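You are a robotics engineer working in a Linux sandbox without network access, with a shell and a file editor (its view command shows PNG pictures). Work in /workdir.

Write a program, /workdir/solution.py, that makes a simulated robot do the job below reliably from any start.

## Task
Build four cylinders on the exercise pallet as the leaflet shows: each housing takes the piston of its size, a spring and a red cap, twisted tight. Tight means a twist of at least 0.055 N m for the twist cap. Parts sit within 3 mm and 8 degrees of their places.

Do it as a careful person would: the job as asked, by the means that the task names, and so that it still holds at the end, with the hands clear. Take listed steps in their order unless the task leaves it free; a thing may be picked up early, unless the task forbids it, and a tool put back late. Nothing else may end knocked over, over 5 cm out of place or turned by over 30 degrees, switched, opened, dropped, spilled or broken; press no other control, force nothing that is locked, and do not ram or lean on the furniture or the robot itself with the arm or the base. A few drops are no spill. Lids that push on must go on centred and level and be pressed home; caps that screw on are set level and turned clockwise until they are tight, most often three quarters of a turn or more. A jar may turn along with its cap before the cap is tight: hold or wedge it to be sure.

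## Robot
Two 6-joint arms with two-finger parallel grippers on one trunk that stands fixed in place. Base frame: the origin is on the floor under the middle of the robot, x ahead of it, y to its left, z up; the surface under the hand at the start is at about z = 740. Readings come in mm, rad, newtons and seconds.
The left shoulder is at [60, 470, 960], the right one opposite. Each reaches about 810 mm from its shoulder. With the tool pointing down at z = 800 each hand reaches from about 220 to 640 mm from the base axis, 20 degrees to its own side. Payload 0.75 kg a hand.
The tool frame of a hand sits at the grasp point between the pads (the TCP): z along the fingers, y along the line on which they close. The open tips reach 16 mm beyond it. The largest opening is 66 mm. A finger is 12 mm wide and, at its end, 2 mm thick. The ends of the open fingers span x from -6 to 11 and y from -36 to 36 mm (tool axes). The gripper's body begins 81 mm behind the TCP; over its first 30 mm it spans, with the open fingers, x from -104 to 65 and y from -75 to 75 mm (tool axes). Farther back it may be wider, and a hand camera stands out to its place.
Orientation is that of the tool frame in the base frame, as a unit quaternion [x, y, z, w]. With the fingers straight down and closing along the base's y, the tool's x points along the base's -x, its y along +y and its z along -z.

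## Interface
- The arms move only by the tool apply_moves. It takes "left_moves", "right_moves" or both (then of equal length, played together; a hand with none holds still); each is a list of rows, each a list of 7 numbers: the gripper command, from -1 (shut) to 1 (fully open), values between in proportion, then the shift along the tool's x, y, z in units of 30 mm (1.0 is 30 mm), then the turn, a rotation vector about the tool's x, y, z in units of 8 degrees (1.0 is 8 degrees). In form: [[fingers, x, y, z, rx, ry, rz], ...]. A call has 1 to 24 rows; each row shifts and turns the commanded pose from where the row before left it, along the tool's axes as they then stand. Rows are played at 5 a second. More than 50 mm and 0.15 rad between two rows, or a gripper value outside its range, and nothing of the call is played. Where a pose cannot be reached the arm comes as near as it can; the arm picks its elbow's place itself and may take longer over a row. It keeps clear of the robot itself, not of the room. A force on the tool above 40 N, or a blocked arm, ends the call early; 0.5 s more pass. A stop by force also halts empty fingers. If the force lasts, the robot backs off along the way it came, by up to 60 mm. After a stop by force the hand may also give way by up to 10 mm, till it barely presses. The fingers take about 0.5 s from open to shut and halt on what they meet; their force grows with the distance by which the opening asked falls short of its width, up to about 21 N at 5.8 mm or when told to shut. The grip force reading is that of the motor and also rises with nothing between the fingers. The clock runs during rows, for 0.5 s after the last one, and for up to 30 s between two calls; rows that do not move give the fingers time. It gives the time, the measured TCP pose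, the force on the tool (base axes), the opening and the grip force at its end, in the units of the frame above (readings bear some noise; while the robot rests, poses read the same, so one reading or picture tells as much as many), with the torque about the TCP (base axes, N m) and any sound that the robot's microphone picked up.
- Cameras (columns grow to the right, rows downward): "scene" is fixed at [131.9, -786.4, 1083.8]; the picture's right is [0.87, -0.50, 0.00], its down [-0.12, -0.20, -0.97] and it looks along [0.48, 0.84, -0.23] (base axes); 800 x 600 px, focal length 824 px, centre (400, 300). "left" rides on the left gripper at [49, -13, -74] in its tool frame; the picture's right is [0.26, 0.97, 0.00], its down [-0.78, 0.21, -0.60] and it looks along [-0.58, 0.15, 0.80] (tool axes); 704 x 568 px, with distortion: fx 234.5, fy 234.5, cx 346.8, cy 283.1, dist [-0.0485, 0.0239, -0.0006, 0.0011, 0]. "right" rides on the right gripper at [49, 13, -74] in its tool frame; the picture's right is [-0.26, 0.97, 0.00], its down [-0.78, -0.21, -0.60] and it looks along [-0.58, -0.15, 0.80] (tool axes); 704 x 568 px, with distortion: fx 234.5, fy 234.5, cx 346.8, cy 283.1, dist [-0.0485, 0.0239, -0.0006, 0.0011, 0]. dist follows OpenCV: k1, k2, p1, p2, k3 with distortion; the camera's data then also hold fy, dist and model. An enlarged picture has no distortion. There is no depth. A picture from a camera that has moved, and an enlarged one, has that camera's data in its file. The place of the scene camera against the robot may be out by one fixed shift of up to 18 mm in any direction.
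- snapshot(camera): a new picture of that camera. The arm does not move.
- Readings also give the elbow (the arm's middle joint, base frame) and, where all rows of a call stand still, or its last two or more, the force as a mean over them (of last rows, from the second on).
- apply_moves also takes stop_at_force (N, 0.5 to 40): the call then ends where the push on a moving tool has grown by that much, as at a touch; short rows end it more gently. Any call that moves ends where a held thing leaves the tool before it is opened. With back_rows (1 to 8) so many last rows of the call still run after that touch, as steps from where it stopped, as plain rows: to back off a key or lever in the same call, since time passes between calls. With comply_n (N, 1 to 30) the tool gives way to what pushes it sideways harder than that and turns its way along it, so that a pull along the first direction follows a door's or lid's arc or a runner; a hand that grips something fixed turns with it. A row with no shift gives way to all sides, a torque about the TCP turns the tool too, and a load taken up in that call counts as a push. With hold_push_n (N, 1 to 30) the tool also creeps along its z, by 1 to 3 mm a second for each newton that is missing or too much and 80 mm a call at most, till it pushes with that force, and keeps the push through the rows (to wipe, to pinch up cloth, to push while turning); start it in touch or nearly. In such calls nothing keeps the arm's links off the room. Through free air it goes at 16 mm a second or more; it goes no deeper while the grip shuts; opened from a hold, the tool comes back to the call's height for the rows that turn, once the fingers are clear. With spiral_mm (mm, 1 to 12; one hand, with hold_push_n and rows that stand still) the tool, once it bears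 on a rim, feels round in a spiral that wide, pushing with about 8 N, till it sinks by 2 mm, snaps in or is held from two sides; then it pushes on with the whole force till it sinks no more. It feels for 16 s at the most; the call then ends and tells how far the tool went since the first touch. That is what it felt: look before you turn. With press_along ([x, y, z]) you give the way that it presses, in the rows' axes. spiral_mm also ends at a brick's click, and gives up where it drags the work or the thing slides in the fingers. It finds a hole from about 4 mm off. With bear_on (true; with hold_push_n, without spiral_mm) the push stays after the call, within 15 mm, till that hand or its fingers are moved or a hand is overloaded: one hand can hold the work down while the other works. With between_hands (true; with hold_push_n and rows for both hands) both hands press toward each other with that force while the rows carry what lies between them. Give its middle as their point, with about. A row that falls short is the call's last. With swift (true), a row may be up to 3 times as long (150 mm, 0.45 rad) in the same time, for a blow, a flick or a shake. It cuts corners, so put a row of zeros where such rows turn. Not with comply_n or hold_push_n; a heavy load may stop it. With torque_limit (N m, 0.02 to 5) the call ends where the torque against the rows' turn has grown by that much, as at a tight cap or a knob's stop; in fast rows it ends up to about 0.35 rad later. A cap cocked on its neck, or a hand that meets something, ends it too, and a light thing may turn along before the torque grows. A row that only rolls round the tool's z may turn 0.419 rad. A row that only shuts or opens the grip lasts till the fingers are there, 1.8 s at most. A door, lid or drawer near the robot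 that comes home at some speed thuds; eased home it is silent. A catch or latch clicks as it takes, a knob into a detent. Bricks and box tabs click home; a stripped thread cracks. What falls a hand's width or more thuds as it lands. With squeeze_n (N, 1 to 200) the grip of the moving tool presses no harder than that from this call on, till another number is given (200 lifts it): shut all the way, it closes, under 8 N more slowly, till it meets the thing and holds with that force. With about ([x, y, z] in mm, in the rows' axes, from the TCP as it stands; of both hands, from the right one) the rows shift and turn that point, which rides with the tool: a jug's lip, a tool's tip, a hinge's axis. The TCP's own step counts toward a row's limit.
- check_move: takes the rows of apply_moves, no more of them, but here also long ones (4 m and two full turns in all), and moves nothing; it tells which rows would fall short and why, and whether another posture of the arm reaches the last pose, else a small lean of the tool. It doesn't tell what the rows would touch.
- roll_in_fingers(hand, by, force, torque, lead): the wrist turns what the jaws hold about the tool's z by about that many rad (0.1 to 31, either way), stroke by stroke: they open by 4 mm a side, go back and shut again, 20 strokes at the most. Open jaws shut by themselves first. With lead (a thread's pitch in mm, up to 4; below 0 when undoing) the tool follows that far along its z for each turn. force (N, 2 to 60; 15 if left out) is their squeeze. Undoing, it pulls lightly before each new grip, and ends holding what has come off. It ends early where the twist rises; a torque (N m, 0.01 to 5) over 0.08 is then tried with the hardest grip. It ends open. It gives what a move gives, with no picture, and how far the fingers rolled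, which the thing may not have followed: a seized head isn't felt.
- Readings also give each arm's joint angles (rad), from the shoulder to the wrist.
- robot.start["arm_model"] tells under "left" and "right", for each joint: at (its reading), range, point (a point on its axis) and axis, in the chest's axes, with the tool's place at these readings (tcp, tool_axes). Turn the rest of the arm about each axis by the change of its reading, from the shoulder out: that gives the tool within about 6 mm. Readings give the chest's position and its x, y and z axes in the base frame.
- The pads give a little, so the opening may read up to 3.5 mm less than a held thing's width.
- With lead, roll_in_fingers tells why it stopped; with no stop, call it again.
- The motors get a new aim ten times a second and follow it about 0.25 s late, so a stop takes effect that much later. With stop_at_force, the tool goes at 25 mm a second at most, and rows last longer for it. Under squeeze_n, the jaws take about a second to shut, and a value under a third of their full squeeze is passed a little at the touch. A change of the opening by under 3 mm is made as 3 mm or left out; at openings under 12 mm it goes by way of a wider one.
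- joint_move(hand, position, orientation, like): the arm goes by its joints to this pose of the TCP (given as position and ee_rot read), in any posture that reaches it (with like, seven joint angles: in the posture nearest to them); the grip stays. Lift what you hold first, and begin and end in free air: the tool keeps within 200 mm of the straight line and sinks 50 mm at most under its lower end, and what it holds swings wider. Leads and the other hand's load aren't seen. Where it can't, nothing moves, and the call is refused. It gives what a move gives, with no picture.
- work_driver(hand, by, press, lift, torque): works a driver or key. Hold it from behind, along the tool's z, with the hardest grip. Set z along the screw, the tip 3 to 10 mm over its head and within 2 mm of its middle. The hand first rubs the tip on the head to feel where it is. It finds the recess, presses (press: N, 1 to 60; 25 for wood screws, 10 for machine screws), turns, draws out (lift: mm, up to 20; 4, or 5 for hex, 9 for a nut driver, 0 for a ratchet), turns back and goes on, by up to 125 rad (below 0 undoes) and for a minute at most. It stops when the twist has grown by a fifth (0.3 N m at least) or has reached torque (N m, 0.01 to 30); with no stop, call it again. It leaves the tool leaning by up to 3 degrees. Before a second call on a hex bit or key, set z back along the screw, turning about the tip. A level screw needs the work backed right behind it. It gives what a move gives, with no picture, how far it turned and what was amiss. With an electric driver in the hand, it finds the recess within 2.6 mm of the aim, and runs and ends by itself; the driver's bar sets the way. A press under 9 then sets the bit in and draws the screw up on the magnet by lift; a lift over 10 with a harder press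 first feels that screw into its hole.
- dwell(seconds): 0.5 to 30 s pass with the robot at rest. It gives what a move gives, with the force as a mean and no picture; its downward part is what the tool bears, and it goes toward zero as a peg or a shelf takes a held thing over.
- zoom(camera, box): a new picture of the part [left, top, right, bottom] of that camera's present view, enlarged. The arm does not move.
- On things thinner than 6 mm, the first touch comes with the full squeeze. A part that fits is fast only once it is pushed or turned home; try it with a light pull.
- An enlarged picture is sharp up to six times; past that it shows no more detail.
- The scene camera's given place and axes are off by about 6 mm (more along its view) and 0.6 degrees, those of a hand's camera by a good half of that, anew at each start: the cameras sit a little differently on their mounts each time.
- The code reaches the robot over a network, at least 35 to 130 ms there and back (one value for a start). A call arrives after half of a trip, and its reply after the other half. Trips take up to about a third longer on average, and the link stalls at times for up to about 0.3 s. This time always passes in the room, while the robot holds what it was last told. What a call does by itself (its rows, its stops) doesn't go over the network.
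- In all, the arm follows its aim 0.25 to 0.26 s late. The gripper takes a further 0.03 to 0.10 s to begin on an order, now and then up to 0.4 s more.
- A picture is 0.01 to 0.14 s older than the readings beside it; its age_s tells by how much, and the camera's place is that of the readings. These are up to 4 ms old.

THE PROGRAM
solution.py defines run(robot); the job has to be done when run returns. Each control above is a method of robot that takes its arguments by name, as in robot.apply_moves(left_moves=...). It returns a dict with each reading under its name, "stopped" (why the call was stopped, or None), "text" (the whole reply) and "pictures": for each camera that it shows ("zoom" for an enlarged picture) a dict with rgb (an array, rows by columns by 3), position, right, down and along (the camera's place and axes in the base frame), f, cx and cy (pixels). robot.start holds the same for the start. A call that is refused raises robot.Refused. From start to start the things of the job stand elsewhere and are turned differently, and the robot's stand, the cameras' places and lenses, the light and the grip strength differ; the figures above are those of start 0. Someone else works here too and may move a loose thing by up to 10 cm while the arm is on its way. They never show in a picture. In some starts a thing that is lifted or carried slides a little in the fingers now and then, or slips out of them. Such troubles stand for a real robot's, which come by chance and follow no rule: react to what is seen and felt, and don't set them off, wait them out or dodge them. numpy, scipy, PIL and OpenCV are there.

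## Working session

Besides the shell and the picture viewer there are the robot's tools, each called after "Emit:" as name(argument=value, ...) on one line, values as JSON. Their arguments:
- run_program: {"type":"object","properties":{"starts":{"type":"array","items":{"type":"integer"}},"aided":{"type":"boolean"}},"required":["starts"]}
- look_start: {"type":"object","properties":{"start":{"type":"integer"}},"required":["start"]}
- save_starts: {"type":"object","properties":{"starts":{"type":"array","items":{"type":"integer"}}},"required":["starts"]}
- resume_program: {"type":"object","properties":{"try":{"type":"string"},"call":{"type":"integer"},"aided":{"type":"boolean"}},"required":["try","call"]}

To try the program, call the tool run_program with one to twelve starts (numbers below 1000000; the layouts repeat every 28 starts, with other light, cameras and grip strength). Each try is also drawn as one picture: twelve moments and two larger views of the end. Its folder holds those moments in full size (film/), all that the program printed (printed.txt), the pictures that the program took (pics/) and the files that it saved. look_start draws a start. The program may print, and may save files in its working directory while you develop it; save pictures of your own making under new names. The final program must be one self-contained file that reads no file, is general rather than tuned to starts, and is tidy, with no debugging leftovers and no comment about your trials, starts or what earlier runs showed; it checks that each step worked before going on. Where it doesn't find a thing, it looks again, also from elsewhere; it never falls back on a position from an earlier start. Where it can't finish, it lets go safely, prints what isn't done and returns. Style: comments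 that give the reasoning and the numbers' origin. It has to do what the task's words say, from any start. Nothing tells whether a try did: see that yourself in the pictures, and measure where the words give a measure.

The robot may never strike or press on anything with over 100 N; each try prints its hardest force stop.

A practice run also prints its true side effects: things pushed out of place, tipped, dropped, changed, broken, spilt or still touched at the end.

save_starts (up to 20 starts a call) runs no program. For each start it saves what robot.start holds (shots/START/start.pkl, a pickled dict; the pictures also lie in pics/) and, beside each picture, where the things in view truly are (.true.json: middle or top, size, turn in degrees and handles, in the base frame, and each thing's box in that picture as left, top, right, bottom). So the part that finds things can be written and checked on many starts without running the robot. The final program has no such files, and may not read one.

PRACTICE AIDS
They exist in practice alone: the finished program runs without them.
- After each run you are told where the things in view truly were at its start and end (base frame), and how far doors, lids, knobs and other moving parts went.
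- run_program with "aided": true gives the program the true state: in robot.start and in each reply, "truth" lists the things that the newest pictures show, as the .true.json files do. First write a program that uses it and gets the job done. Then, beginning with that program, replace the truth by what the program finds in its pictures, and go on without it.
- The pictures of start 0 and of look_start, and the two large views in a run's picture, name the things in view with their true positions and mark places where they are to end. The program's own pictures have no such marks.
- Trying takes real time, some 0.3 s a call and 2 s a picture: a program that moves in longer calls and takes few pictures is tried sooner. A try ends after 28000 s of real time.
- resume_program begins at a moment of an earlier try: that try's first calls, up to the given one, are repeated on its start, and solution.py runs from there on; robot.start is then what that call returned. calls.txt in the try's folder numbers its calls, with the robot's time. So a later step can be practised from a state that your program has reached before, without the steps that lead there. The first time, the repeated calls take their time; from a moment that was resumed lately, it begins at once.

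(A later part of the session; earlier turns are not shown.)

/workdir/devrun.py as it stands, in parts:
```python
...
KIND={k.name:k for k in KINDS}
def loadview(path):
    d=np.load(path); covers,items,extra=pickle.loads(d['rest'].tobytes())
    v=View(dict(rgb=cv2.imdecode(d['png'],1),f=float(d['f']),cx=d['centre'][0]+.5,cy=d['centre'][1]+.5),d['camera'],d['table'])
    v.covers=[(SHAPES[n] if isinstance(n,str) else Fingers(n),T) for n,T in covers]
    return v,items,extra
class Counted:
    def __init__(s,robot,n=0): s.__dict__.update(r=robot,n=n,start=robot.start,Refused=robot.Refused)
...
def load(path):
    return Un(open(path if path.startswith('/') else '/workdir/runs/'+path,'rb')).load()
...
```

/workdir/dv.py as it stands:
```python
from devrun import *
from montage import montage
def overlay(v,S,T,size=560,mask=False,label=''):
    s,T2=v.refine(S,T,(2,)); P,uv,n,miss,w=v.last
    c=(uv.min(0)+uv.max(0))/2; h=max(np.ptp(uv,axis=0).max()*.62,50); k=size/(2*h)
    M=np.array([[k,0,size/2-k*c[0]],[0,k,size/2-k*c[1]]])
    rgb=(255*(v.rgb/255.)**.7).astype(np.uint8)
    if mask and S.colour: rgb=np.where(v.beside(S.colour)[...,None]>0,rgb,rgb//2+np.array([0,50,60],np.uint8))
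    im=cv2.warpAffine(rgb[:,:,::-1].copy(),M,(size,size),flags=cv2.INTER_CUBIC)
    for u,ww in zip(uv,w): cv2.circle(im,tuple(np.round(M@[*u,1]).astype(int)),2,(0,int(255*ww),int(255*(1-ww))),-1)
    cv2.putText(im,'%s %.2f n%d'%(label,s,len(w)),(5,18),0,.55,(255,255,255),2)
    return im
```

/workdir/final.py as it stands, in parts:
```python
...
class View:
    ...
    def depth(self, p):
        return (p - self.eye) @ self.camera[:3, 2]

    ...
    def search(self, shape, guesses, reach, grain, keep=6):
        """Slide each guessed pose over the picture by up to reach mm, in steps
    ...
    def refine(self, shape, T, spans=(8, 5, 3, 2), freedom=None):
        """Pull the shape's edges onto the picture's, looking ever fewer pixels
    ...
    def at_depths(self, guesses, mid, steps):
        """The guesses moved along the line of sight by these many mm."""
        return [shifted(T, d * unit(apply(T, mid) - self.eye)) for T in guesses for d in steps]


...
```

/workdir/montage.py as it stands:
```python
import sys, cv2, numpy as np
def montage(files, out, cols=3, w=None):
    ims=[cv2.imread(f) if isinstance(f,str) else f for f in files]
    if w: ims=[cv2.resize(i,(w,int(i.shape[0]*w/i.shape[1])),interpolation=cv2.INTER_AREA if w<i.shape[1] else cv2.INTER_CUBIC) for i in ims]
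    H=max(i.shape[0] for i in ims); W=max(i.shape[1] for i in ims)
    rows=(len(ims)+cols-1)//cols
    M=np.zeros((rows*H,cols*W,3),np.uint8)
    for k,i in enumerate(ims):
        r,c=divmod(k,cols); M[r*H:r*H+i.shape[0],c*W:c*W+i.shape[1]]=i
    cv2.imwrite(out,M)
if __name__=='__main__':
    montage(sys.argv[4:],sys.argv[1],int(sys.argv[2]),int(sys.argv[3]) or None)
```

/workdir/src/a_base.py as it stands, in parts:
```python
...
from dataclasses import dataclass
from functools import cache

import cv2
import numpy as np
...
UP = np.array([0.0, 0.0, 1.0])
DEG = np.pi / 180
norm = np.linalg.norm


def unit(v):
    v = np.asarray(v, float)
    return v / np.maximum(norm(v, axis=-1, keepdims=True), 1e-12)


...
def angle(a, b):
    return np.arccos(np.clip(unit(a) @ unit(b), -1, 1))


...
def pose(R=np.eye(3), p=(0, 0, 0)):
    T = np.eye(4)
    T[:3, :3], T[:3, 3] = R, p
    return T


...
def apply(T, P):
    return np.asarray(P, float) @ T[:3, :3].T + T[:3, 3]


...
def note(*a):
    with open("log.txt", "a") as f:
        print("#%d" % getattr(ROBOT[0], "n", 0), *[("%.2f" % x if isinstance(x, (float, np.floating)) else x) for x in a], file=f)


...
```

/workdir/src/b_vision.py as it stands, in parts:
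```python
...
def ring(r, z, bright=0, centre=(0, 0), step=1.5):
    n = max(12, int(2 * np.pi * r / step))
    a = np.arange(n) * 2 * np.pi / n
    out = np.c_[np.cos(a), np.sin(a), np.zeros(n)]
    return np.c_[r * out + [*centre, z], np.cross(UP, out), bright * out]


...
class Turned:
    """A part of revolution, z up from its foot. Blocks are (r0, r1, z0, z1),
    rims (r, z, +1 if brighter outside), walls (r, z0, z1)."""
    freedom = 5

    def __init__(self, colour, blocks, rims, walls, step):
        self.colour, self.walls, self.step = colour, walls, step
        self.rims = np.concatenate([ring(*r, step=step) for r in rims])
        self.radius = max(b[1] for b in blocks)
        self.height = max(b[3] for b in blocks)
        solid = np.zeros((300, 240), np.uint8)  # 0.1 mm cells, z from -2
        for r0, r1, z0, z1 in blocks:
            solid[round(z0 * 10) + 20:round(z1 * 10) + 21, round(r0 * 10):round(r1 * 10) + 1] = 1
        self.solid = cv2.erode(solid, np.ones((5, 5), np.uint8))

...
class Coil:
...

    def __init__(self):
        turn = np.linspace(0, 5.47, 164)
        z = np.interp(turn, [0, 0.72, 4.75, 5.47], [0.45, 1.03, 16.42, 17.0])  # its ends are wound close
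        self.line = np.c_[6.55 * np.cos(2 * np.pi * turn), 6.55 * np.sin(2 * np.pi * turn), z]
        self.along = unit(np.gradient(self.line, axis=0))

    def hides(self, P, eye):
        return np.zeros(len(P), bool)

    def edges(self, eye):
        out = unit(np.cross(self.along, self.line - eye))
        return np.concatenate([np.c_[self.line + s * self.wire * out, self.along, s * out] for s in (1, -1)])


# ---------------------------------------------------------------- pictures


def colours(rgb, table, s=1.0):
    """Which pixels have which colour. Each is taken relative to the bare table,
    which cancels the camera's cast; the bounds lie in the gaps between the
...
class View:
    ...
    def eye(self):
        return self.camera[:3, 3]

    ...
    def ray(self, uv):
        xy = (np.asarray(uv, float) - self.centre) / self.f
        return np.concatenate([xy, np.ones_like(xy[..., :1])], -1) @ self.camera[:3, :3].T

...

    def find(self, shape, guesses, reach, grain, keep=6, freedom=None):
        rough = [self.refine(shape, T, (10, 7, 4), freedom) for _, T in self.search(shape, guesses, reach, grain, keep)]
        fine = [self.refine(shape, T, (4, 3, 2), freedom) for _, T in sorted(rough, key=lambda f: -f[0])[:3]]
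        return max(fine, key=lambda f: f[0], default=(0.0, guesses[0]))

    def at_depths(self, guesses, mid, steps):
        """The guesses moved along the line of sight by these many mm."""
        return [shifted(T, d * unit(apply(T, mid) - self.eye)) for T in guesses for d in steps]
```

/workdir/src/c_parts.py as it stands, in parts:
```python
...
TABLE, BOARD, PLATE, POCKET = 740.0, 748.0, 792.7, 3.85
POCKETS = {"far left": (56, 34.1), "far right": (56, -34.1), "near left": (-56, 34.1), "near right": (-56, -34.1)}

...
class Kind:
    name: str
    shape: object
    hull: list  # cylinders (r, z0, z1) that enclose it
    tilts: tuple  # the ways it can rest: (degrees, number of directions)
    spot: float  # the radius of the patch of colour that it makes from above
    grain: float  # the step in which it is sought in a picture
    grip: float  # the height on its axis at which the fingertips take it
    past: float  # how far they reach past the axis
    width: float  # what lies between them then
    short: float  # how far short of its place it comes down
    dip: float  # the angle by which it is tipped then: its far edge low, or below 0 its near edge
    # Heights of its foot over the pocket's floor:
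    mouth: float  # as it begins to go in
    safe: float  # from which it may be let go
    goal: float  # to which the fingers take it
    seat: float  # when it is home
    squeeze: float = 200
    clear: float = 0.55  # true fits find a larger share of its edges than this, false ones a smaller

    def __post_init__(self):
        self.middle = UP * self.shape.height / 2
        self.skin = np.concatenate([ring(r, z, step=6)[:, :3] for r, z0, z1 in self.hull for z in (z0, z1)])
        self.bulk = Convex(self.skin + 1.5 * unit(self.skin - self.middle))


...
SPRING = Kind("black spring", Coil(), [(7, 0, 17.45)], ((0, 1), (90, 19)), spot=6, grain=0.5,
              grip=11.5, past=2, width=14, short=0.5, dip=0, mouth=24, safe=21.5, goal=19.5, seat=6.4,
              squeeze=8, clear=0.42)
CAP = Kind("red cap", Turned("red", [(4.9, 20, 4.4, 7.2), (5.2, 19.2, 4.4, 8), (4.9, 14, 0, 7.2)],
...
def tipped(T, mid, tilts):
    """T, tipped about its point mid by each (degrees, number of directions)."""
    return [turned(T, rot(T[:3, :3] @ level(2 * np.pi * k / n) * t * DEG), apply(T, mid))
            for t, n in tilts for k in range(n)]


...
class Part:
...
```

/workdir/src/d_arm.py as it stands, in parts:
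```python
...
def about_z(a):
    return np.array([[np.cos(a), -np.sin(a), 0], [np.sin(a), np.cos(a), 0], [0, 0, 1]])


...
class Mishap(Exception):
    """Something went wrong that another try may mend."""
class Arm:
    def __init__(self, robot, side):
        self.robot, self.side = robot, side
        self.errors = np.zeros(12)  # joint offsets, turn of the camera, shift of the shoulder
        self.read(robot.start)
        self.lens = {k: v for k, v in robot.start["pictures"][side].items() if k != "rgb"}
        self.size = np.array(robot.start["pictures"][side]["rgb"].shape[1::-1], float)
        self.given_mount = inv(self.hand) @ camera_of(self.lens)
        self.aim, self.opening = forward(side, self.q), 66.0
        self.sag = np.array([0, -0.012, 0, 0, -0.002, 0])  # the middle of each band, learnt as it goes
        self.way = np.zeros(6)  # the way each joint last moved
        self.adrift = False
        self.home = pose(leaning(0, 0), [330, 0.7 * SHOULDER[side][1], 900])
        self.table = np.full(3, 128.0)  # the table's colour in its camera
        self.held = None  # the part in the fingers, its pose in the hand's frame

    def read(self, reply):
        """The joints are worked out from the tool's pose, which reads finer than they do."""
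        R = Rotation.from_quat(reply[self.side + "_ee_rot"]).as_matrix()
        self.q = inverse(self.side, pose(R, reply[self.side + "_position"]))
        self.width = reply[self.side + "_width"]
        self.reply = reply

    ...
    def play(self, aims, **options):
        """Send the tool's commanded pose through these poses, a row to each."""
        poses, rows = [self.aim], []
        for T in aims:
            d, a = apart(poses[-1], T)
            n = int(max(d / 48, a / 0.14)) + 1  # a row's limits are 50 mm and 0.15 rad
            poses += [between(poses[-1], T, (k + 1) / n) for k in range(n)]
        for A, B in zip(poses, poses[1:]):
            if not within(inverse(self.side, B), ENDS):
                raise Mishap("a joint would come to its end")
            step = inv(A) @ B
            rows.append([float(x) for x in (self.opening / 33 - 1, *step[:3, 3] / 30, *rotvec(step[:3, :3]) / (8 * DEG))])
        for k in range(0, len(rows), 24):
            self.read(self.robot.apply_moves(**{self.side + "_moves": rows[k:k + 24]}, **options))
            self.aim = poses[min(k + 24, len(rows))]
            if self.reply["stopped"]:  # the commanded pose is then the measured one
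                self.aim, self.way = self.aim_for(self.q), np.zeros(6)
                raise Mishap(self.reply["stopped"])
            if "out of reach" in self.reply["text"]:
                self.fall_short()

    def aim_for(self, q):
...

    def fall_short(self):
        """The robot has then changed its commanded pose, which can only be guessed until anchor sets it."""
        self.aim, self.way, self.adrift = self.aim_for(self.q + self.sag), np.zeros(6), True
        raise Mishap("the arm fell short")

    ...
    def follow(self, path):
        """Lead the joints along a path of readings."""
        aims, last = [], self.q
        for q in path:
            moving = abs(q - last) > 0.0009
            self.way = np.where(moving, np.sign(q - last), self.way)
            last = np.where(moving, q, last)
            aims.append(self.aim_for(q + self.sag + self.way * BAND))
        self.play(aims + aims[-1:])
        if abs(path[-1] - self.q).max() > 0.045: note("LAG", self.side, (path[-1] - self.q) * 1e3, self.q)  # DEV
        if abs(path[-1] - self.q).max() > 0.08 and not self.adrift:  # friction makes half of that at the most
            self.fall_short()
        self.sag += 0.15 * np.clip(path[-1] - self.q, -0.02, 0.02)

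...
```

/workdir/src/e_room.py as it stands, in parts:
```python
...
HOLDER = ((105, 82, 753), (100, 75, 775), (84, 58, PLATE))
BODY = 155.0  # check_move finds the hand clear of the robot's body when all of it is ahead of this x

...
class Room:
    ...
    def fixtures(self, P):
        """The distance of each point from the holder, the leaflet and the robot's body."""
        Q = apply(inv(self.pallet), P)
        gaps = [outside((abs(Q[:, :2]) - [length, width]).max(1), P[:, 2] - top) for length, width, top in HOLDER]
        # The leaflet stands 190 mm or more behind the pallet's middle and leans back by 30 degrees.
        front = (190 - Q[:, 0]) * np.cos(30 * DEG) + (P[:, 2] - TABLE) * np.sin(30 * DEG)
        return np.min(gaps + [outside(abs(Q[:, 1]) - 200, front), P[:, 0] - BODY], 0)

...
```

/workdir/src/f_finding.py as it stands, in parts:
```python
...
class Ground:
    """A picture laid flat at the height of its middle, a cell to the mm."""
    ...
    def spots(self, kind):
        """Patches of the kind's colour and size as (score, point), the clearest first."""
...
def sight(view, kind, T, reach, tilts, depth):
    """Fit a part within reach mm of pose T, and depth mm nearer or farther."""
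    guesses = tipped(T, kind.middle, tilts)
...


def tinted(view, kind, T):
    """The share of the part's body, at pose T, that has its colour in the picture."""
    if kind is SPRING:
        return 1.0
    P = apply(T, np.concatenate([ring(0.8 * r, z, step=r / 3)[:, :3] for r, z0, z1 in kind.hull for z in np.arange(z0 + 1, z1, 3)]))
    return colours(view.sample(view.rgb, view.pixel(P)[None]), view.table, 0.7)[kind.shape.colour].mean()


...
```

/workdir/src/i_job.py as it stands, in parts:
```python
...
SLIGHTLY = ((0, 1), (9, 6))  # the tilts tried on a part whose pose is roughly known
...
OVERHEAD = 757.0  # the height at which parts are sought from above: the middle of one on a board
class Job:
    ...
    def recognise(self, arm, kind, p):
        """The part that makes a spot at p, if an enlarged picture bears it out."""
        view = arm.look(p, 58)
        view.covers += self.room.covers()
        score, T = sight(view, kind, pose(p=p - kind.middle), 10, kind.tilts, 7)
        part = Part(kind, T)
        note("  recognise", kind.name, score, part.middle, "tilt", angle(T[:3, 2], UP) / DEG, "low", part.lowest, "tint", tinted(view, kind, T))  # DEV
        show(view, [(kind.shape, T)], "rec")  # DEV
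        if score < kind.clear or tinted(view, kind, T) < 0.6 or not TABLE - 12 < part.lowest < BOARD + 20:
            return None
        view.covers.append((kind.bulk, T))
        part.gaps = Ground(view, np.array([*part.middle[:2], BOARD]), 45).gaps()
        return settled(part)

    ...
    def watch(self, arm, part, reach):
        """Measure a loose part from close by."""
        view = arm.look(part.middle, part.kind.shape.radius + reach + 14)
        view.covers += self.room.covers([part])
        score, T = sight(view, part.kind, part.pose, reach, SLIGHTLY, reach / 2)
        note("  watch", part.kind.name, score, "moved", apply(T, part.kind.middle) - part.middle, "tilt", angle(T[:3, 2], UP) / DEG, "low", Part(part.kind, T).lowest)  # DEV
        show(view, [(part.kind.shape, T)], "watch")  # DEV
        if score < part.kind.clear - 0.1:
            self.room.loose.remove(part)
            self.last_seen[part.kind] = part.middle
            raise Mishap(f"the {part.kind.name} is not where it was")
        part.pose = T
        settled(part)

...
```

```bash
cd /workdir && cp -r src src_bak_049 && python3 - <<'EOF'
import re
p='src/b_vision.py'; s=open(p).read()
old=s[s.index("    def __init__(self):\n        turn = np.linspace(0, 5.47, 164)"):s.index("# ---------------------------------------------------------------- pictures")]
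new='''    def __init__(self):
        turn = np.linspace(0, 5.47, 490)
        z = np.interp(turn, [0, 0.72, 4.75, 5.47], [0.45, 1.03, 16.42, 17.0])  # its ends are wound close
        self.line = np.c_[6.55 * np.cos(2 * np.pi * turn), 6.55 * np.sin(2 * np.pi * turn), z]
        self.along = unit(np.gradient(self.line, axis=0))

    def hides(self, P, eye):
        return np.zeros(len(P), bool)

    def edges(self, eye):
        """Only where the ground shows beside the wire; turns that overlap in the picture have no edge between them."""
        line, along = self.line[::3], self.along[::3]
        out = unit(np.cross(along, line - eye))
        E = np.concatenate([np.c_[line + s * self.wire * out, along, s * out] for s in (1, -1)])
        nearest = (unit(E[:, :3] + 0.2 * E[:, 6:] - eye) @ unit(self.line - eye).T).max(1)
        return E[np.sqrt(2 - 2 * np.minimum(nearest, 1)) * norm(E[:, :3] - eye, axis=1) > self.wire + 0.08]


'''
s=s.replace(old,new)
s=s.replace('''    rims (r, z, +1 if brighter outside), walls (r, z0, z1)."""''','''    rims (r, z, +1 if brighter outside), walls (r, z0, z1). A small rim gets as
    many points as a large one, since it tells as much."""''')
s=s.replace("self.rims = np.concatenate([ring(*r, step=step) for r in rims])","self.rims = np.concatenate([ring(*r, step=min(step, r[0] / 7)) for r in rims])")
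open(p,'w').write(s)
EOF
cat > bench.py <<'EOF'
# refit saved 'rec' views; truth from the layout files
import sys
from devrun import *
import f_finding
from multiprocessing import Pool
def truth(start):
    D={}
    for f in glob.glob(f'/workdir/shots/{start%28}/pics/*.true.json'):
        d=json.load(open(f))
        for t in d['things'] if isinstance(d,dict) else d: D[tuple(t['centre'])]=t
    return list(D.values())
def one(f):
    v,items,_=loadview(f); n,T0=items[0]; kind=KIND[n]
    if sys.argv[1] not in n: return
    c=v.ray(np.array(v.rgb.shape[1::-1])/2); p=v.eye+c*(OVERHEAD-v.eye[2])/c[2]
    sp=Ground(v,p,40).spots(kind)
    if not sp: return
    p=min(sp,key=lambda s:norm(s[1]-p))[1]
    t0=time.time(); s,T=FIT(v,kind,p); dt=time.time()-t0; part=Part(kind,T)
    tr=[t for t in truth(int(f.split('start')[1].split('/')[0])) if norm(np.array(t['centre'][:2])-p[:2])<14 and t['name'].endswith(n.split()[1])]
    return f[5:8]+f.split('start')[1][:9],n,s,angle(T[:3,2],UP)/DEG,part.lowest,tinted(v,kind,T),(tr[0]['tilt'] if tr else None),part.middle,dt
def FIT(v,kind,p): return f_finding.identify(v,kind,p) if hasattr(f_finding,'identify') else sight(v,kind,pose(p=p-kind.middle),10,kind.tilts,7)
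if __name__=='__main__':
    cv2.setNumThreads(1)
    fs=sum((sorted(glob.glob(f'runs/{r}_*/x*_rec.npz')) for r in sys.argv[2:]),[])
    R=[r for r in Pool(2).map(one,fs) if r]
    pickle.dump(R,open('v/bench.pkl','wb'))
    ok=[r for r in R if r[6] is not None]; print('true',len(ok),'time %.2f'%np.mean([r[8] for r in R]),np.sort([round(r[2]*100) for r in ok]))
    for r in ok:
        e=min(abs(r[3]-r[6]),abs(180-r[3]-r[6]))
        if e>4 or not 733<r[4]<755: print('  BAD',r[0],r[1],'%.2f tilt %.0f true %d low %.0f'%(r[2],r[3],r[6],r[4]))
    print('others:')
    for r in sorted([r for r in R if r[6] is None and r[5]>.6],key=lambda r:-r[2])[:30]: print('   ',r[0],r[1][:5],'%.2f tilt %.0f low %.0f'%r[2:5],r[7].round())
EOF
export OMP_NUM_THREADS=1 OPENBLAS_NUM_THREADS=1; time python3 bench.py spring 046 049
```

```text
true 30 time 0.66 [60 82 83 83 83 84 84 84 84 84 84 84 84 84 85 85 85 85 86 88 88 89 89 89 90 90 90 91 91 92]
  BAD 049143/x0767 black spring 0.60 tilt 9 true 0 low 724
others:
    046113/x0450 black 0.90 tilt 90 low 736 [337.  16. 743.]
    049142/x0485 black 0.90 tilt 90 low 737 [387.  38. 744.]
    049143/x0605 black 0.88 tilt 0 low 737 [670. -90. 746.]
    046113/x0449 black 0.85 tilt 1 low 738 [345.  39. 746.]
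    046113/x0411 black 0.84 tilt 1 low 738 [344.  31. 747.]
    046113/x0308 black 0.83 tilt 1 low 737 [344.  35. 746.]
    049142/x0386 black 0.83 tilt 1 low 739 [343.  30. 748.]
    049143/x0530 black 0.82 tilt 0 low 739 [343.  29. 748.]
    049142/x0486 black 0.82 tilt 0 low 739 [344.  33. 748.]
    049144/x0333 black 0.81 tilt 1 low 739 [340.  36. 748.]
    046113/x0423 black 0.78 tilt 90 low 740 [692.  54. 747.]
    049143/x0745 black 0.52 tilt 21 low 669 [ 555. -279.  680.]
    049143/x0502 black 0.49 tilt 19 low 703 [ 541. -353.  714.]
    046113/x0421 black 0.33 tilt 19 low 718 [787.  87. 728.]
    046113/x0170 black 0.33 tilt 3 low 724 [479. 383. 733.]
    046114/x0040 black 0.31 tilt 91 low 727 [461. 293. 734.]
    049143/x0722 black 0.30 tilt 24 low 715 [566. 647. 726.]
    049144/x0454 black 0.30 tilt 11 low 715 [ 510. -524.  725.]
    049144/x0530 black 0.30 tilt 88 low 798 [ 568. -369.  805.]
    049143/x0779 black 0.30 tilt 82 low 776 [460. 370. 784.]
    049143/x0780 black 0.30 tilt 82 low 778 [460. 369. 786.]
    049143/x0752 black 0.29 tilt 22 low 688 [ 752. -255.  698.]
    049143/x0820 black 0.29 tilt 75 low 647 [ 689. -609.  656.]
    049143/x0711 black 0.28 tilt 10 low 669 [402. 667. 679.]
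    049144/x0430 black 0.28 tilt 89 low 840 [ 538. -369.  847.]
    049144/x0589 black 0.27 tilt 32 low 869 [ 604. -411.  881.]
    049141/x0221 black 0.25 tilt 92 low 724 [764. 255. 731.]
    049144/x0554 black 0.25 tilt 98 low 774 [456. 401. 782.]
    049143/x0703 black 0.25 tilt 74 low 657 [ 686. -607.  666.]
    049144/x0457 black 0.25 tilt 105 low 655 [ 693. -596.  664.]
real	1m50.994s
user	3m4.989s
sys	0m1.151s
```

```bash
cd /workdir && cat > t65.py <<'EOF'
from dv import *
ims=[]
for n in (502,745,767):
    v,items,_=loadview('runs/049_start143/x%04d_rec.npz'%n)
    c=v.ray(np.array(v.rgb.shape[1::-1])/2); p=v.eye+c*(OVERHEAD-v.eye[2])/c[2]
    sp=Ground(v,p,40).spots(SPRING); p=min(sp,key=lambda s:norm(s[1]-p))[1]; print(n,p,v.eye,v.f/v.depth(p))
    G=[G@pose(about_z(k*np.pi/3)) for G in tipped(pose(p=p-SPRING.middle),SPRING.middle,SPRING.tilts) for k in range(6)]
    S=v.search(SPRING.shape,v.at_depths(G,SPRING.middle,(-7,0,7)),10,.5)
    for s,T in S[:4]:
        o=[]
        for spans in ((10,7,4,3,2),(4,3,2)):
            s2,T2=v.refine(SPRING.shape,T,spans); o+=[round(s2,2),T2[:3,3],round(angle(T2[:3,2],UP)/DEG)]
        print('  %.2f'%s,T[:3,3],round(angle(T[:3,2],UP)/DEG),*o)
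    ims.append(overlay(v,SPRING.shape,S[0][1],400))
montage(ims,'v/m.png',3)
EOF
python3 t65.py
```

```text
502 [ 519.5 -326.9  757. ] [ 410.3 -223.8  986.4] 2.0566187045195203
  0.15 [ 524.6 -335.8  742.1] 0 0.48 [ 565.5 -377.8  659.5] 25 0.3 [ 545.2 -357.   699.9] 13
  0.15 [ 524.1 -335.4  741.8] 0 0.45 [ 542.  -353.8  707.4] 19 0.38 [ 553.7 -364.2  686. ] 23
  0.15 [ 523.6 -335.   741.4] 0 0.48 [ 564.7 -377.3  661. ] 27 0.48 [ 544.2 -356.1  702.6] 19
  0.14 [ 525.1 -336.1  742.4] 0 0.33 [ 547.5 -357.1  701.2] 30 0.27 [ 541.9 -353.7  707.9] 14
745 [ 515.7 -261.2  757. ] [ 410.4 -223.3  984.6] 1.8590078908969283
  0.18 [ 521.6 -266.   743.4] 0 0.5 [ 537.5 -272.   712.2] 13 0.49 [ 536.6 -271.7  713.9] 12
  0.18 [ 518.6 -264.8  749.6] 0 0.5 [ 535.7 -271.3  715.9] 12 0.5 [ 536.4 -271.7  714.2] 12
  0.18 [ 521.6 -266.   743.4] 0 0.5 [ 536.2 -271.6  714.8] 12 0.49 [ 536.9 -271.9  713.2] 12
  0.17 [ 518.8 -265.3  749.6] 0 0.44 [ 557.6 -279.5  672.7] 19 0.49 [ 538.5 -272.8  709.7] 13
767 [ 422.  -286.4  757. ] [ 399.9 -358.1  985.6] 4.545607042340045
  0.64 [ 422.8 -281.8  742.1] 0 0.15 [ 429.2 -270.9  720.2] 1 0.33 [ 425.4 -277.   733.7] 6
  0.64 [ 422.1 -283.9  748.7] 0 0.55 [ 423.5 -279.1  738.8] 3 0.79 [ 423.5 -279.9  737.2] 1
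  0.63 [ 423.1 -281.8  742.5] 0 0.38 [ 428.6 -268.6  708.8] 8 0.15 [ 428.2 -277.3  734.9] 2
  0.63 [ 422.8 -281.8  742.1] 0 0.59 [ 426.1 -273.5  725.4] 9 0.42 [ 423.8 -279.3  742.6] 2
```

View /workdir/v/m.png

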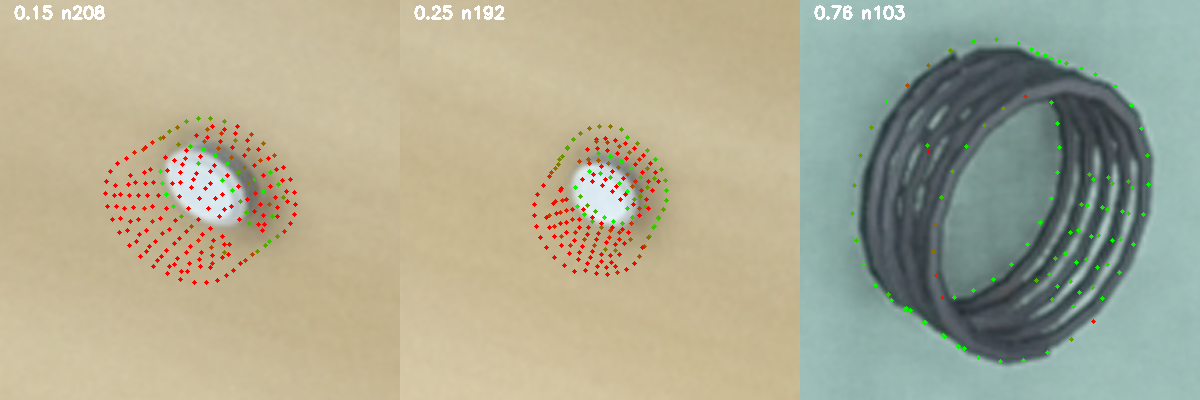

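```bash
cd /workdir && python3 - <<'EOF'
p='src/b_vision.py'; s=open(p).read()
old=s[s.index("    def find(self, shape, guesses"):s.index("    def at_depths")]
new='''    def find(self, shape, guesses, reach, grain, keep=6, freedom=None):
        """The best (score, pose) near these guesses. A wide pull can lead edges that lie
        close together astray, so the best slides are also tried with a narrow one."""
        slid = [T for _, T in self.search(shape, guesses, reach, grain, keep)]
        rough = sorted((self.refine(shape, T, (10, 7, 4), freedom) for T in slid), key=lambda f: -f[0])
        fine = [self.refine(shape, T, (4, 3, 2), freedom) for _, T in rough[:3]]
        fine += [self.refine(shape, T, (2, 2, 2), freedom) for T in slid[:3]]
        return max(fine, key=lambda f: f[0], default=(0.0, guesses[0]))

'''
s=s.replace(old,new); open(p,'w').write(s)
p='src/f_finding.py'; s=open(p).read()
s=s.replace('''def tinted(view''','''def identify(view, kind, p):
    """Fit a part at a spot, however it rests. The first fit may have got only
    the widest part of its outline right, so tilts round that one are tried too."""
    first = sight(view, kind, pose(p=p - kind.middle), 10, kind.tilts, 7)
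    if kind is SPRING or first[0] < 0.25:
        return first
    return max(first, sight(view, kind, first[1], 5, ((0, 1), (6, 6), (12, 12), (18, 18)), 3), key=lambda f: f[0])


def tinted(view''')
open(p,'w').write(s)
EOF
export OMP_NUM_THREADS=1 OPENBLAS_NUM_THREADS=1; sed -i 's/\[:30\]/[:int(os.environ.get("N",14))]/' bench.py; N=18 python3 bench.py spring 046 049 | cut -c1-200;  N=22 python3 bench.py piston 046 049
```

```text
true 30 time 0.68 [79 83 83 84 84 84 84 84 84 84 84 84 85 85 85 85 85 86 86 88 88 89 89 90 90 90 90 91 91 92]
others:
    046113/x0450 black 0.90 tilt 90 low 736 [337.  16. 743.]
    049142/x0485 black 0.90 tilt 90 low 737 [387.  38. 744.]
    049143/x0605 black 0.88 tilt 0 low 737 [670. -90. 746.]
    046113/x0449 black 0.85 tilt 1 low 738 [345.  39. 746.]
    046113/x0411 black 0.84 tilt 1 low 738 [344.  31. 747.]
    049144/x0333 black 0.84 tilt 1 low 739 [340.  36. 748.]
    046113/x0308 black 0.84 tilt 1 low 738 [344.  35. 746.]
    049142/x0386 black 0.83 tilt 1 low 739 [343.  30. 748.]
    049143/x0530 black 0.82 tilt 0 low 739 [343.  29. 748.]
    049142/x0486 black 0.82 tilt 0 low 739 [344.  34. 748.]
    046113/x0423 black 0.79 tilt 90 low 740 [692.  54. 747.]
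    049143/x0745 black 0.52 tilt 21 low 669 [ 555. -279.  680.]
    049143/x0502 black 0.49 tilt 19 low 703 [ 541. -353.  714.]
    046113/x0421 black 0.33 tilt 19 low 718 [787.  87. 728.]
    046113/x0170 black 0.33 tilt 3 low 724 [479. 383. 733.]
    046114/x0040 black 0.31 tilt 91 low 727 [461. 293. 734.]
    049143/x0722 black 0.30 tilt 24 low 715 [566. 647. 726.]
    049144/x0454 black 0.30 tilt 11 low 715 [ 510. -524.  725.]
true 96 time 0.66 [59 60 60 63 63 64 64 64 64 64 64 64 65 65 65 65 65 66 66 66 67 67 68 68 68 68 68 68 68 68 68 68 68 68 68 68 68 68 69 69 69 69 69 69 69 69 69 70 70 70 70 70 71 71 72 72 72 72 74 74 74 75 75 75 75 76
 78 78 78 78 78 78 78 78 78 79 79 79 79 80 80 80 80 80 80 80 80 81 81 81 81 82 82 83 85 86]
  BAD 046115/x0176 blue piston 0.72 tilt 113 true 105 low 738
  BAD 049143/x0265 blue piston 0.67 tilt 114 true 105 low 738
others:
    049143/x0227 brass 0.87 tilt 1 low 746 [341.  29. 758.]
    046115/x0197 blue  0.87 tilt 0 low 741 [346.  33. 753.]
    049142/x0231 blue  0.85 tilt 0 low 742 [341.  32. 754.]
    049142/x0334 blue  0.84 tilt 0 low 742 [340.  42. 754.]
    049141/x0162 brass 0.81 tilt 1 low 750 [499. 285. 763.]
    049143/x0286 blue  0.81 tilt 0 low 740 [342.  34. 752.]
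    049143/x0461 blue  0.79 tilt 0 low 740 [335.  25. 752.]
    049143/x0205 brass 0.79 tilt 101 low 739 [344.  26. 745.]
    049141/x0165 brass 0.79 tilt 0 low 752 [499. 285. 764.]
    046116/x0049 blue  0.79 tilt 105 low 742 [560. 478. 750.]
    049143/x0470 blue  0.79 tilt 0 low 740 [334.  25. 753.]
    046116/x0384 blue  0.79 tilt 106 low 742 [561. 478. 749.]
    049143/x0187 brass 0.78 tilt 101 low 740 [354.  37. 746.]
    046116/x0335 blue  0.78 tilt 106 low 742 [561. 478. 749.]
    046116/x0307 blue  0.78 tilt 106 low 742 [561. 478. 749.]
    046116/x0300 blue  0.78 tilt 105 low 742 [561. 478. 749.]
    046116/x0264 blue  0.77 tilt 106 low 742 [561. 478. 749.]
    046116/x0370 blue  0.77 tilt 106 low 742 [561. 478. 749.]
    046116/x0377 blue  0.77 tilt 105 low 742 [561. 478. 749.]
    046116/x0286 blue  0.77 tilt 106 low 742 [561. 478. 749.]
    046116/x0272 blue  0.77 tilt 106 low 742 [561. 478. 749.]
    046116/x0405 blue  0.77 tilt 105 low 742 [561. 478. 749.]
```

```bash
cd /workdir && cat > bench2.py <<'EOF'
import sys
from devrun import *
from multiprocessing import Pool
def one(f):
    v,items,ex=loadview(f); n,T0=items[0]; kind=KIND[n]
    if 'held' in f: s,T=v.find(kind.shape,[ex[0]],2.5,.4)
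    else: s,T=sight(v,kind,T0,5,SLIGHTLY,2.5)
    return n.split()[1],f[-8:-4],s,norm(apply(T,kind.middle)-apply(T0,kind.middle)),angle(T[:3,2],T0[:3,2])/DEG,f[5:8]+f.split('start')[1][:9]
if __name__=='__main__':
    cv2.setNumThreads(1)
    fs=sum((sorted(glob.glob(f'runs/{r}_*/x*_{w}.npz')) for r in sys.argv[1:] for w in ('held','watch')),[])
    R=Pool(2).map(one,fs)
    for k in sorted({r[:2] for r in R}):
        Q=[r for r in R if r[:2]==k]; print(k,len(Q),np.percentile([r[2]*100 for r in Q],[0,5,25,50,100]))
        for r in Q:
            if r[2]<.58 or r[3]>1.2 or r[4]>3: print('     ',r[5],'%.2f d %.1f a %.1f'%r[2:5])
EOF
export OMP_NUM_THREADS=1 OPENBLAS_NUM_THREADS=1; python3 bench2.py 049; N=3 python3 bench.py housing 046 049 | cut -c1-150
```

```text
('housing', 'atch') 33 [41.6 68.1 74.7 79.6 87.4]
      049142/x0076 0.42 d 28.2 a 2.7
('housing', 'held') 32 [67.  68.5 71.6 75.5 87.5]
('piston', 'atch') 60 [ 6.  53.2 67.2 72.9 83. ]
      049141/x0155 0.06 d 9.0 a 14.0
      049143/x0384 0.23 d 47.5 a 16.3
      049143/x0398 0.23 d 7.3 a 10.1
      049143/x0444 0.58 d 0.1 a 0.3
      049144/x0259 0.57 d 0.7 a 0.6
      049144/x0261 0.55 d 0.5 a 0.8
('piston', 'held') 44 [39.7 51.8 64.  68.2 83.1]
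      049141/x0241 0.70 d 1.4 a 0.5
      049142/x0181 0.53 d 1.5 a 0.5
      049143/x0175 0.52 d 7.6 a 55.0
      049143/x0178 0.40 d 9.4 a 56.5
      049143/x0246 0.65 d 0.5 a 3.1
      049143/x0307 0.69 d 1.2 a 0.3
      049143/x0450 0.56 d 0.2 a 0.1
      049144/x0179 0.47 d 1.0 a 0.4
      049144/x0302 0.56 d 0.4 a 0.2
('spring', 'atch') 26 [ 5.4 71.3 78.2 80.2 89.7]
      049142/x0396 0.05 d 11.5 a 18.3
('spring', 'held') 35 [49.5 61.1 73.8 79.4 84.7]
      049143/x0666 0.55 d 0.3 a 0.4
      049144/x0415 0.50 d 0.7 a 0.6
true 53 time 0.67 [59 62 64 68 68 69 69 69 70 71 71 71 71 72 72 73 73 74 75 75 75 75 75 75 75 77 78 79 79 79 79 80 80 81 81 81 82 82 82 83 83 84 84 85
  BAD 046115/x0095 green housing 0.69 tilt 10 true 0 low 743
  BAD 046115/x0098 green housing 0.59 tilt 13 true 0 low 739
others:
    049142/x0083 yello 0.82 tilt 0 low 749 [553. 201. 762.]
    046116/x0042 green 0.76 tilt 0 low 749 [601. 367. 762.]
    046113/x0058 silve 0.74 tilt 0 low 748 [588. 390. 761.]
```

```bash
cd /workdir && awk -F'[# ]' '$2>=88 && $2<=102' runs/046_start115/log.txt | cut -c1-120 | head -16; cat > t66.py <<'EOF'
from dv import *
ims=[]
for n in (95,98):
    v,items,_=loadview('runs/046_start115/x%04d_rec.npz'%n); kind=KIND[items[0][0]]
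    c=v.ray(np.array(v.rgb.shape[1::-1])/2); p=v.eye+c*(OVERHEAD-v.eye[2])/c[2]
    sp=Ground(v,p,40).spots(kind); p=min(sp,key=lambda s:norm(s[1]-p))[1]
    s,T=identify(v,kind,p); ims+=[overlay(v,kind.shape,items[0][1],360,label='old'),overlay(v,kind.shape,T,360,label='new')]
montage(ims,'v/m.png',4)
EOF
python3 t66.py
```

```text
#90  seated? yellow housing True 0.74 [0.2 0.  0.4] tilt 0.19
#90 ===== 0 near left t 138 real 165
#90   travel left [466.7 272.  904.7] lift 0 rows 12 q [-0.5  0.3  1.7  0.   1.   0.1]
#92   travel left [624.6 271.6 904.7] lift 0 rows 10 q [-0.3  0.8  0.7  0.   1.4  0.1]
#95   recognise green housing 0.69 [603.6 325.3 759.2] tilt 10.14 low 743.34 tint 1.00
#95   travel left [598.3 342.  904.7] lift 0 rows 5 q [-0.2  0.6  1.1  0.   1.2  0.1]
#98   recognise green housing 0.75 [603.  322.7 762.5] tilt 0.77 low 749.70 tint 0.96
#98  grasp left cost 0.10 lean 20.00 pitch 20.00 way [ 0.6  0.  -1. ] open 56
#98   travel left [578.4 321.1 803.1] lift 0 rows 6 q [-0.3  0.6  1.6  0.   0.6  0. ]
#100   watch green housing 0.78 moved [-0.1  0.7 -0. ] tilt 0.27 low 749.85
#102     home [-0.2 -0.7 -0.1]
```

View /workdir/v/m.png

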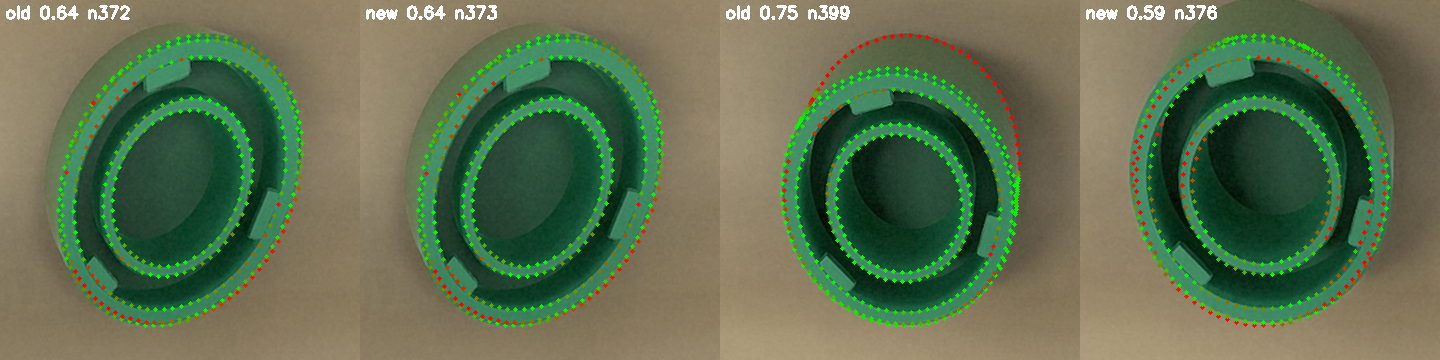

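```bash
cd /workdir && python3 - <<'EOF'
def sub(p,*pairs):
    s=open(p).read()
    for a,b in pairs:
        assert s.count(a)==1,(p,a,s.count(a))
        s=s.replace(a,b)
    open(p,'w').write(s)
open('ed.py','w').write('''def sub(p,*pairs):
    p='/workdir/src/'+p; s=open(p).read()
    for a,b in pairs:
        assert s.count(a)==1,(p,a,s.count(a))
        s=s.replace(a,b)
    open(p,'w').write(s)
def block(p,start,end,new):
    p='/workdir/src/'+p; s=open(p).read(); assert s.count(start)==1,(p,start,s.count(start)); i=s.index(start); j=s.index(end,i) if end else len(s)
    open(p,'w').write(s[:i]+new+s[j:])
''')
from ed import sub,block
sub('f_finding.py',('''    first = sight(view, kind, pose(p=p - kind.middle), 10, kind.tilts, 7)
    if kind is SPRING or first[0] < 0.25:
        return first
    return max(first, sight(view, kind, first[1], 5, ((0, 1), (6, 6), (12, 12), (18, 18)), 3), key=lambda f: f[0])
''','''    first = max((sight(view, kind, pose(p=p - kind.middle), 10, [tilt], 7) for tilt in kind.tilts), key=SCORE)
    if kind is SPRING or first[0] < 0.25:
        return first
    return max(first, sight(view, kind, first[1], 5, ((0, 1), (6, 6), (12, 12), (18, 18)), 3), key=SCORE)
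'''))
sub('a_base.py',("from functools import cache\n","from functools import cache\nfrom operator import itemgetter\n"),("norm = np.linalg.norm\n","norm = np.linalg.norm\nSCORE = itemgetter(0)  # fits and options are tuples that begin with their score or cost\n"))
import re,glob
for f in glob.glob('src/[b-z]_*.py'):
    s=open(f).read()
    s=re.sub(r'key=lambda (\w+): \1\[0\]','key=SCORE',s); s=re.sub(r'key=lambda (\w+): -\1\[0\]','key=SCORE, reverse=True',s)
    s=s.replace('part.kind.clear','CLEAR').replace('kind.clear','CLEAR')
    open(f,'w').write(s)
sub('c_parts.py',("    clear: float = 0.55  # true fits find a larger share of its edges than this, false ones a smaller\n",""),
 ('''              grip=11.5, past=2, width=14, short=0.5, dip=0, mouth=24, safe=21.5, goal=19.5, seat=6.4,
              squeeze=8, clear=0.42)''','''              grip=11.5, past=2, width=14, short=1.8, dip=-8 * DEG, mouth=26.4, safe=23.8, goal=20.5, seat=6.4, squeeze=8)'''),
 ("POCKETS = {","CLEAR = 0.55  # true fits find a larger share of a part's edges than this, false ones a smaller\nPOCKETS = {"))
sub('e_room.py',("BODY = 155.0","WALL = 595.0  # the table ends at a wall 600 mm to the left of the pallet's middle\nBODY = 155.0"),
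 ("from the holder, the leaflet and the robot's body.","from the holder, the leaflet, the wall and the robot's body."),
 ("front), P[:, 0] - BODY], 0)","front), WALL - Q[:, 1], P[:, 0] - BODY], 0)"))
sub('d_arm.py',('''        self.adrift = False

    def follow''','''        self.adrift = False
        if self.reply["stopped"]:
            self.halted()

    def follow'''),
('''            if self.reply["stopped"]:  # the commanded pose is then the measured one
                self.aim, self.way = self.aim_for(self.q), np.zeros(6)
                raise Mishap(self.reply["stopped"])
''','''            if self.reply["stopped"]:
                self.halted()
'''),
('''    def fall_short(self):''','''    def halted(self):
        """After a stop the commanded pose is the measured one."""
        self.aim, self.way = self.aim_for(self.q), np.zeros(6)
        raise Mishap(self.reply["stopped"])

    def fall_short(self):'''),
('''note("LAG", self.side, (path[-1] - self.q) * 1e3, self.q)''','''note("LAG", self.side, (path[-1] - self.q) * 1e3, self.q, self.reply["text"][:60].replace("\\n", " "))'''))
EOF
grep -n "SCORE" src/*.py | wc -l; export OMP_NUM_THREADS=1 OPENBLAS_NUM_THREADS=1; N=0 python3 bench.py housing 046 049 | cut -c1-150
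```

```text
13
true 53 time 0.94 [62 64 68 68 69 69 70 71 71 71 71 72 72 73 73 75 75 75 75 75 75 75 75 76 77 78 78 79 79 79 79 80 80 81 81 81 82 82 83 83 83 84 84 85
others:
```

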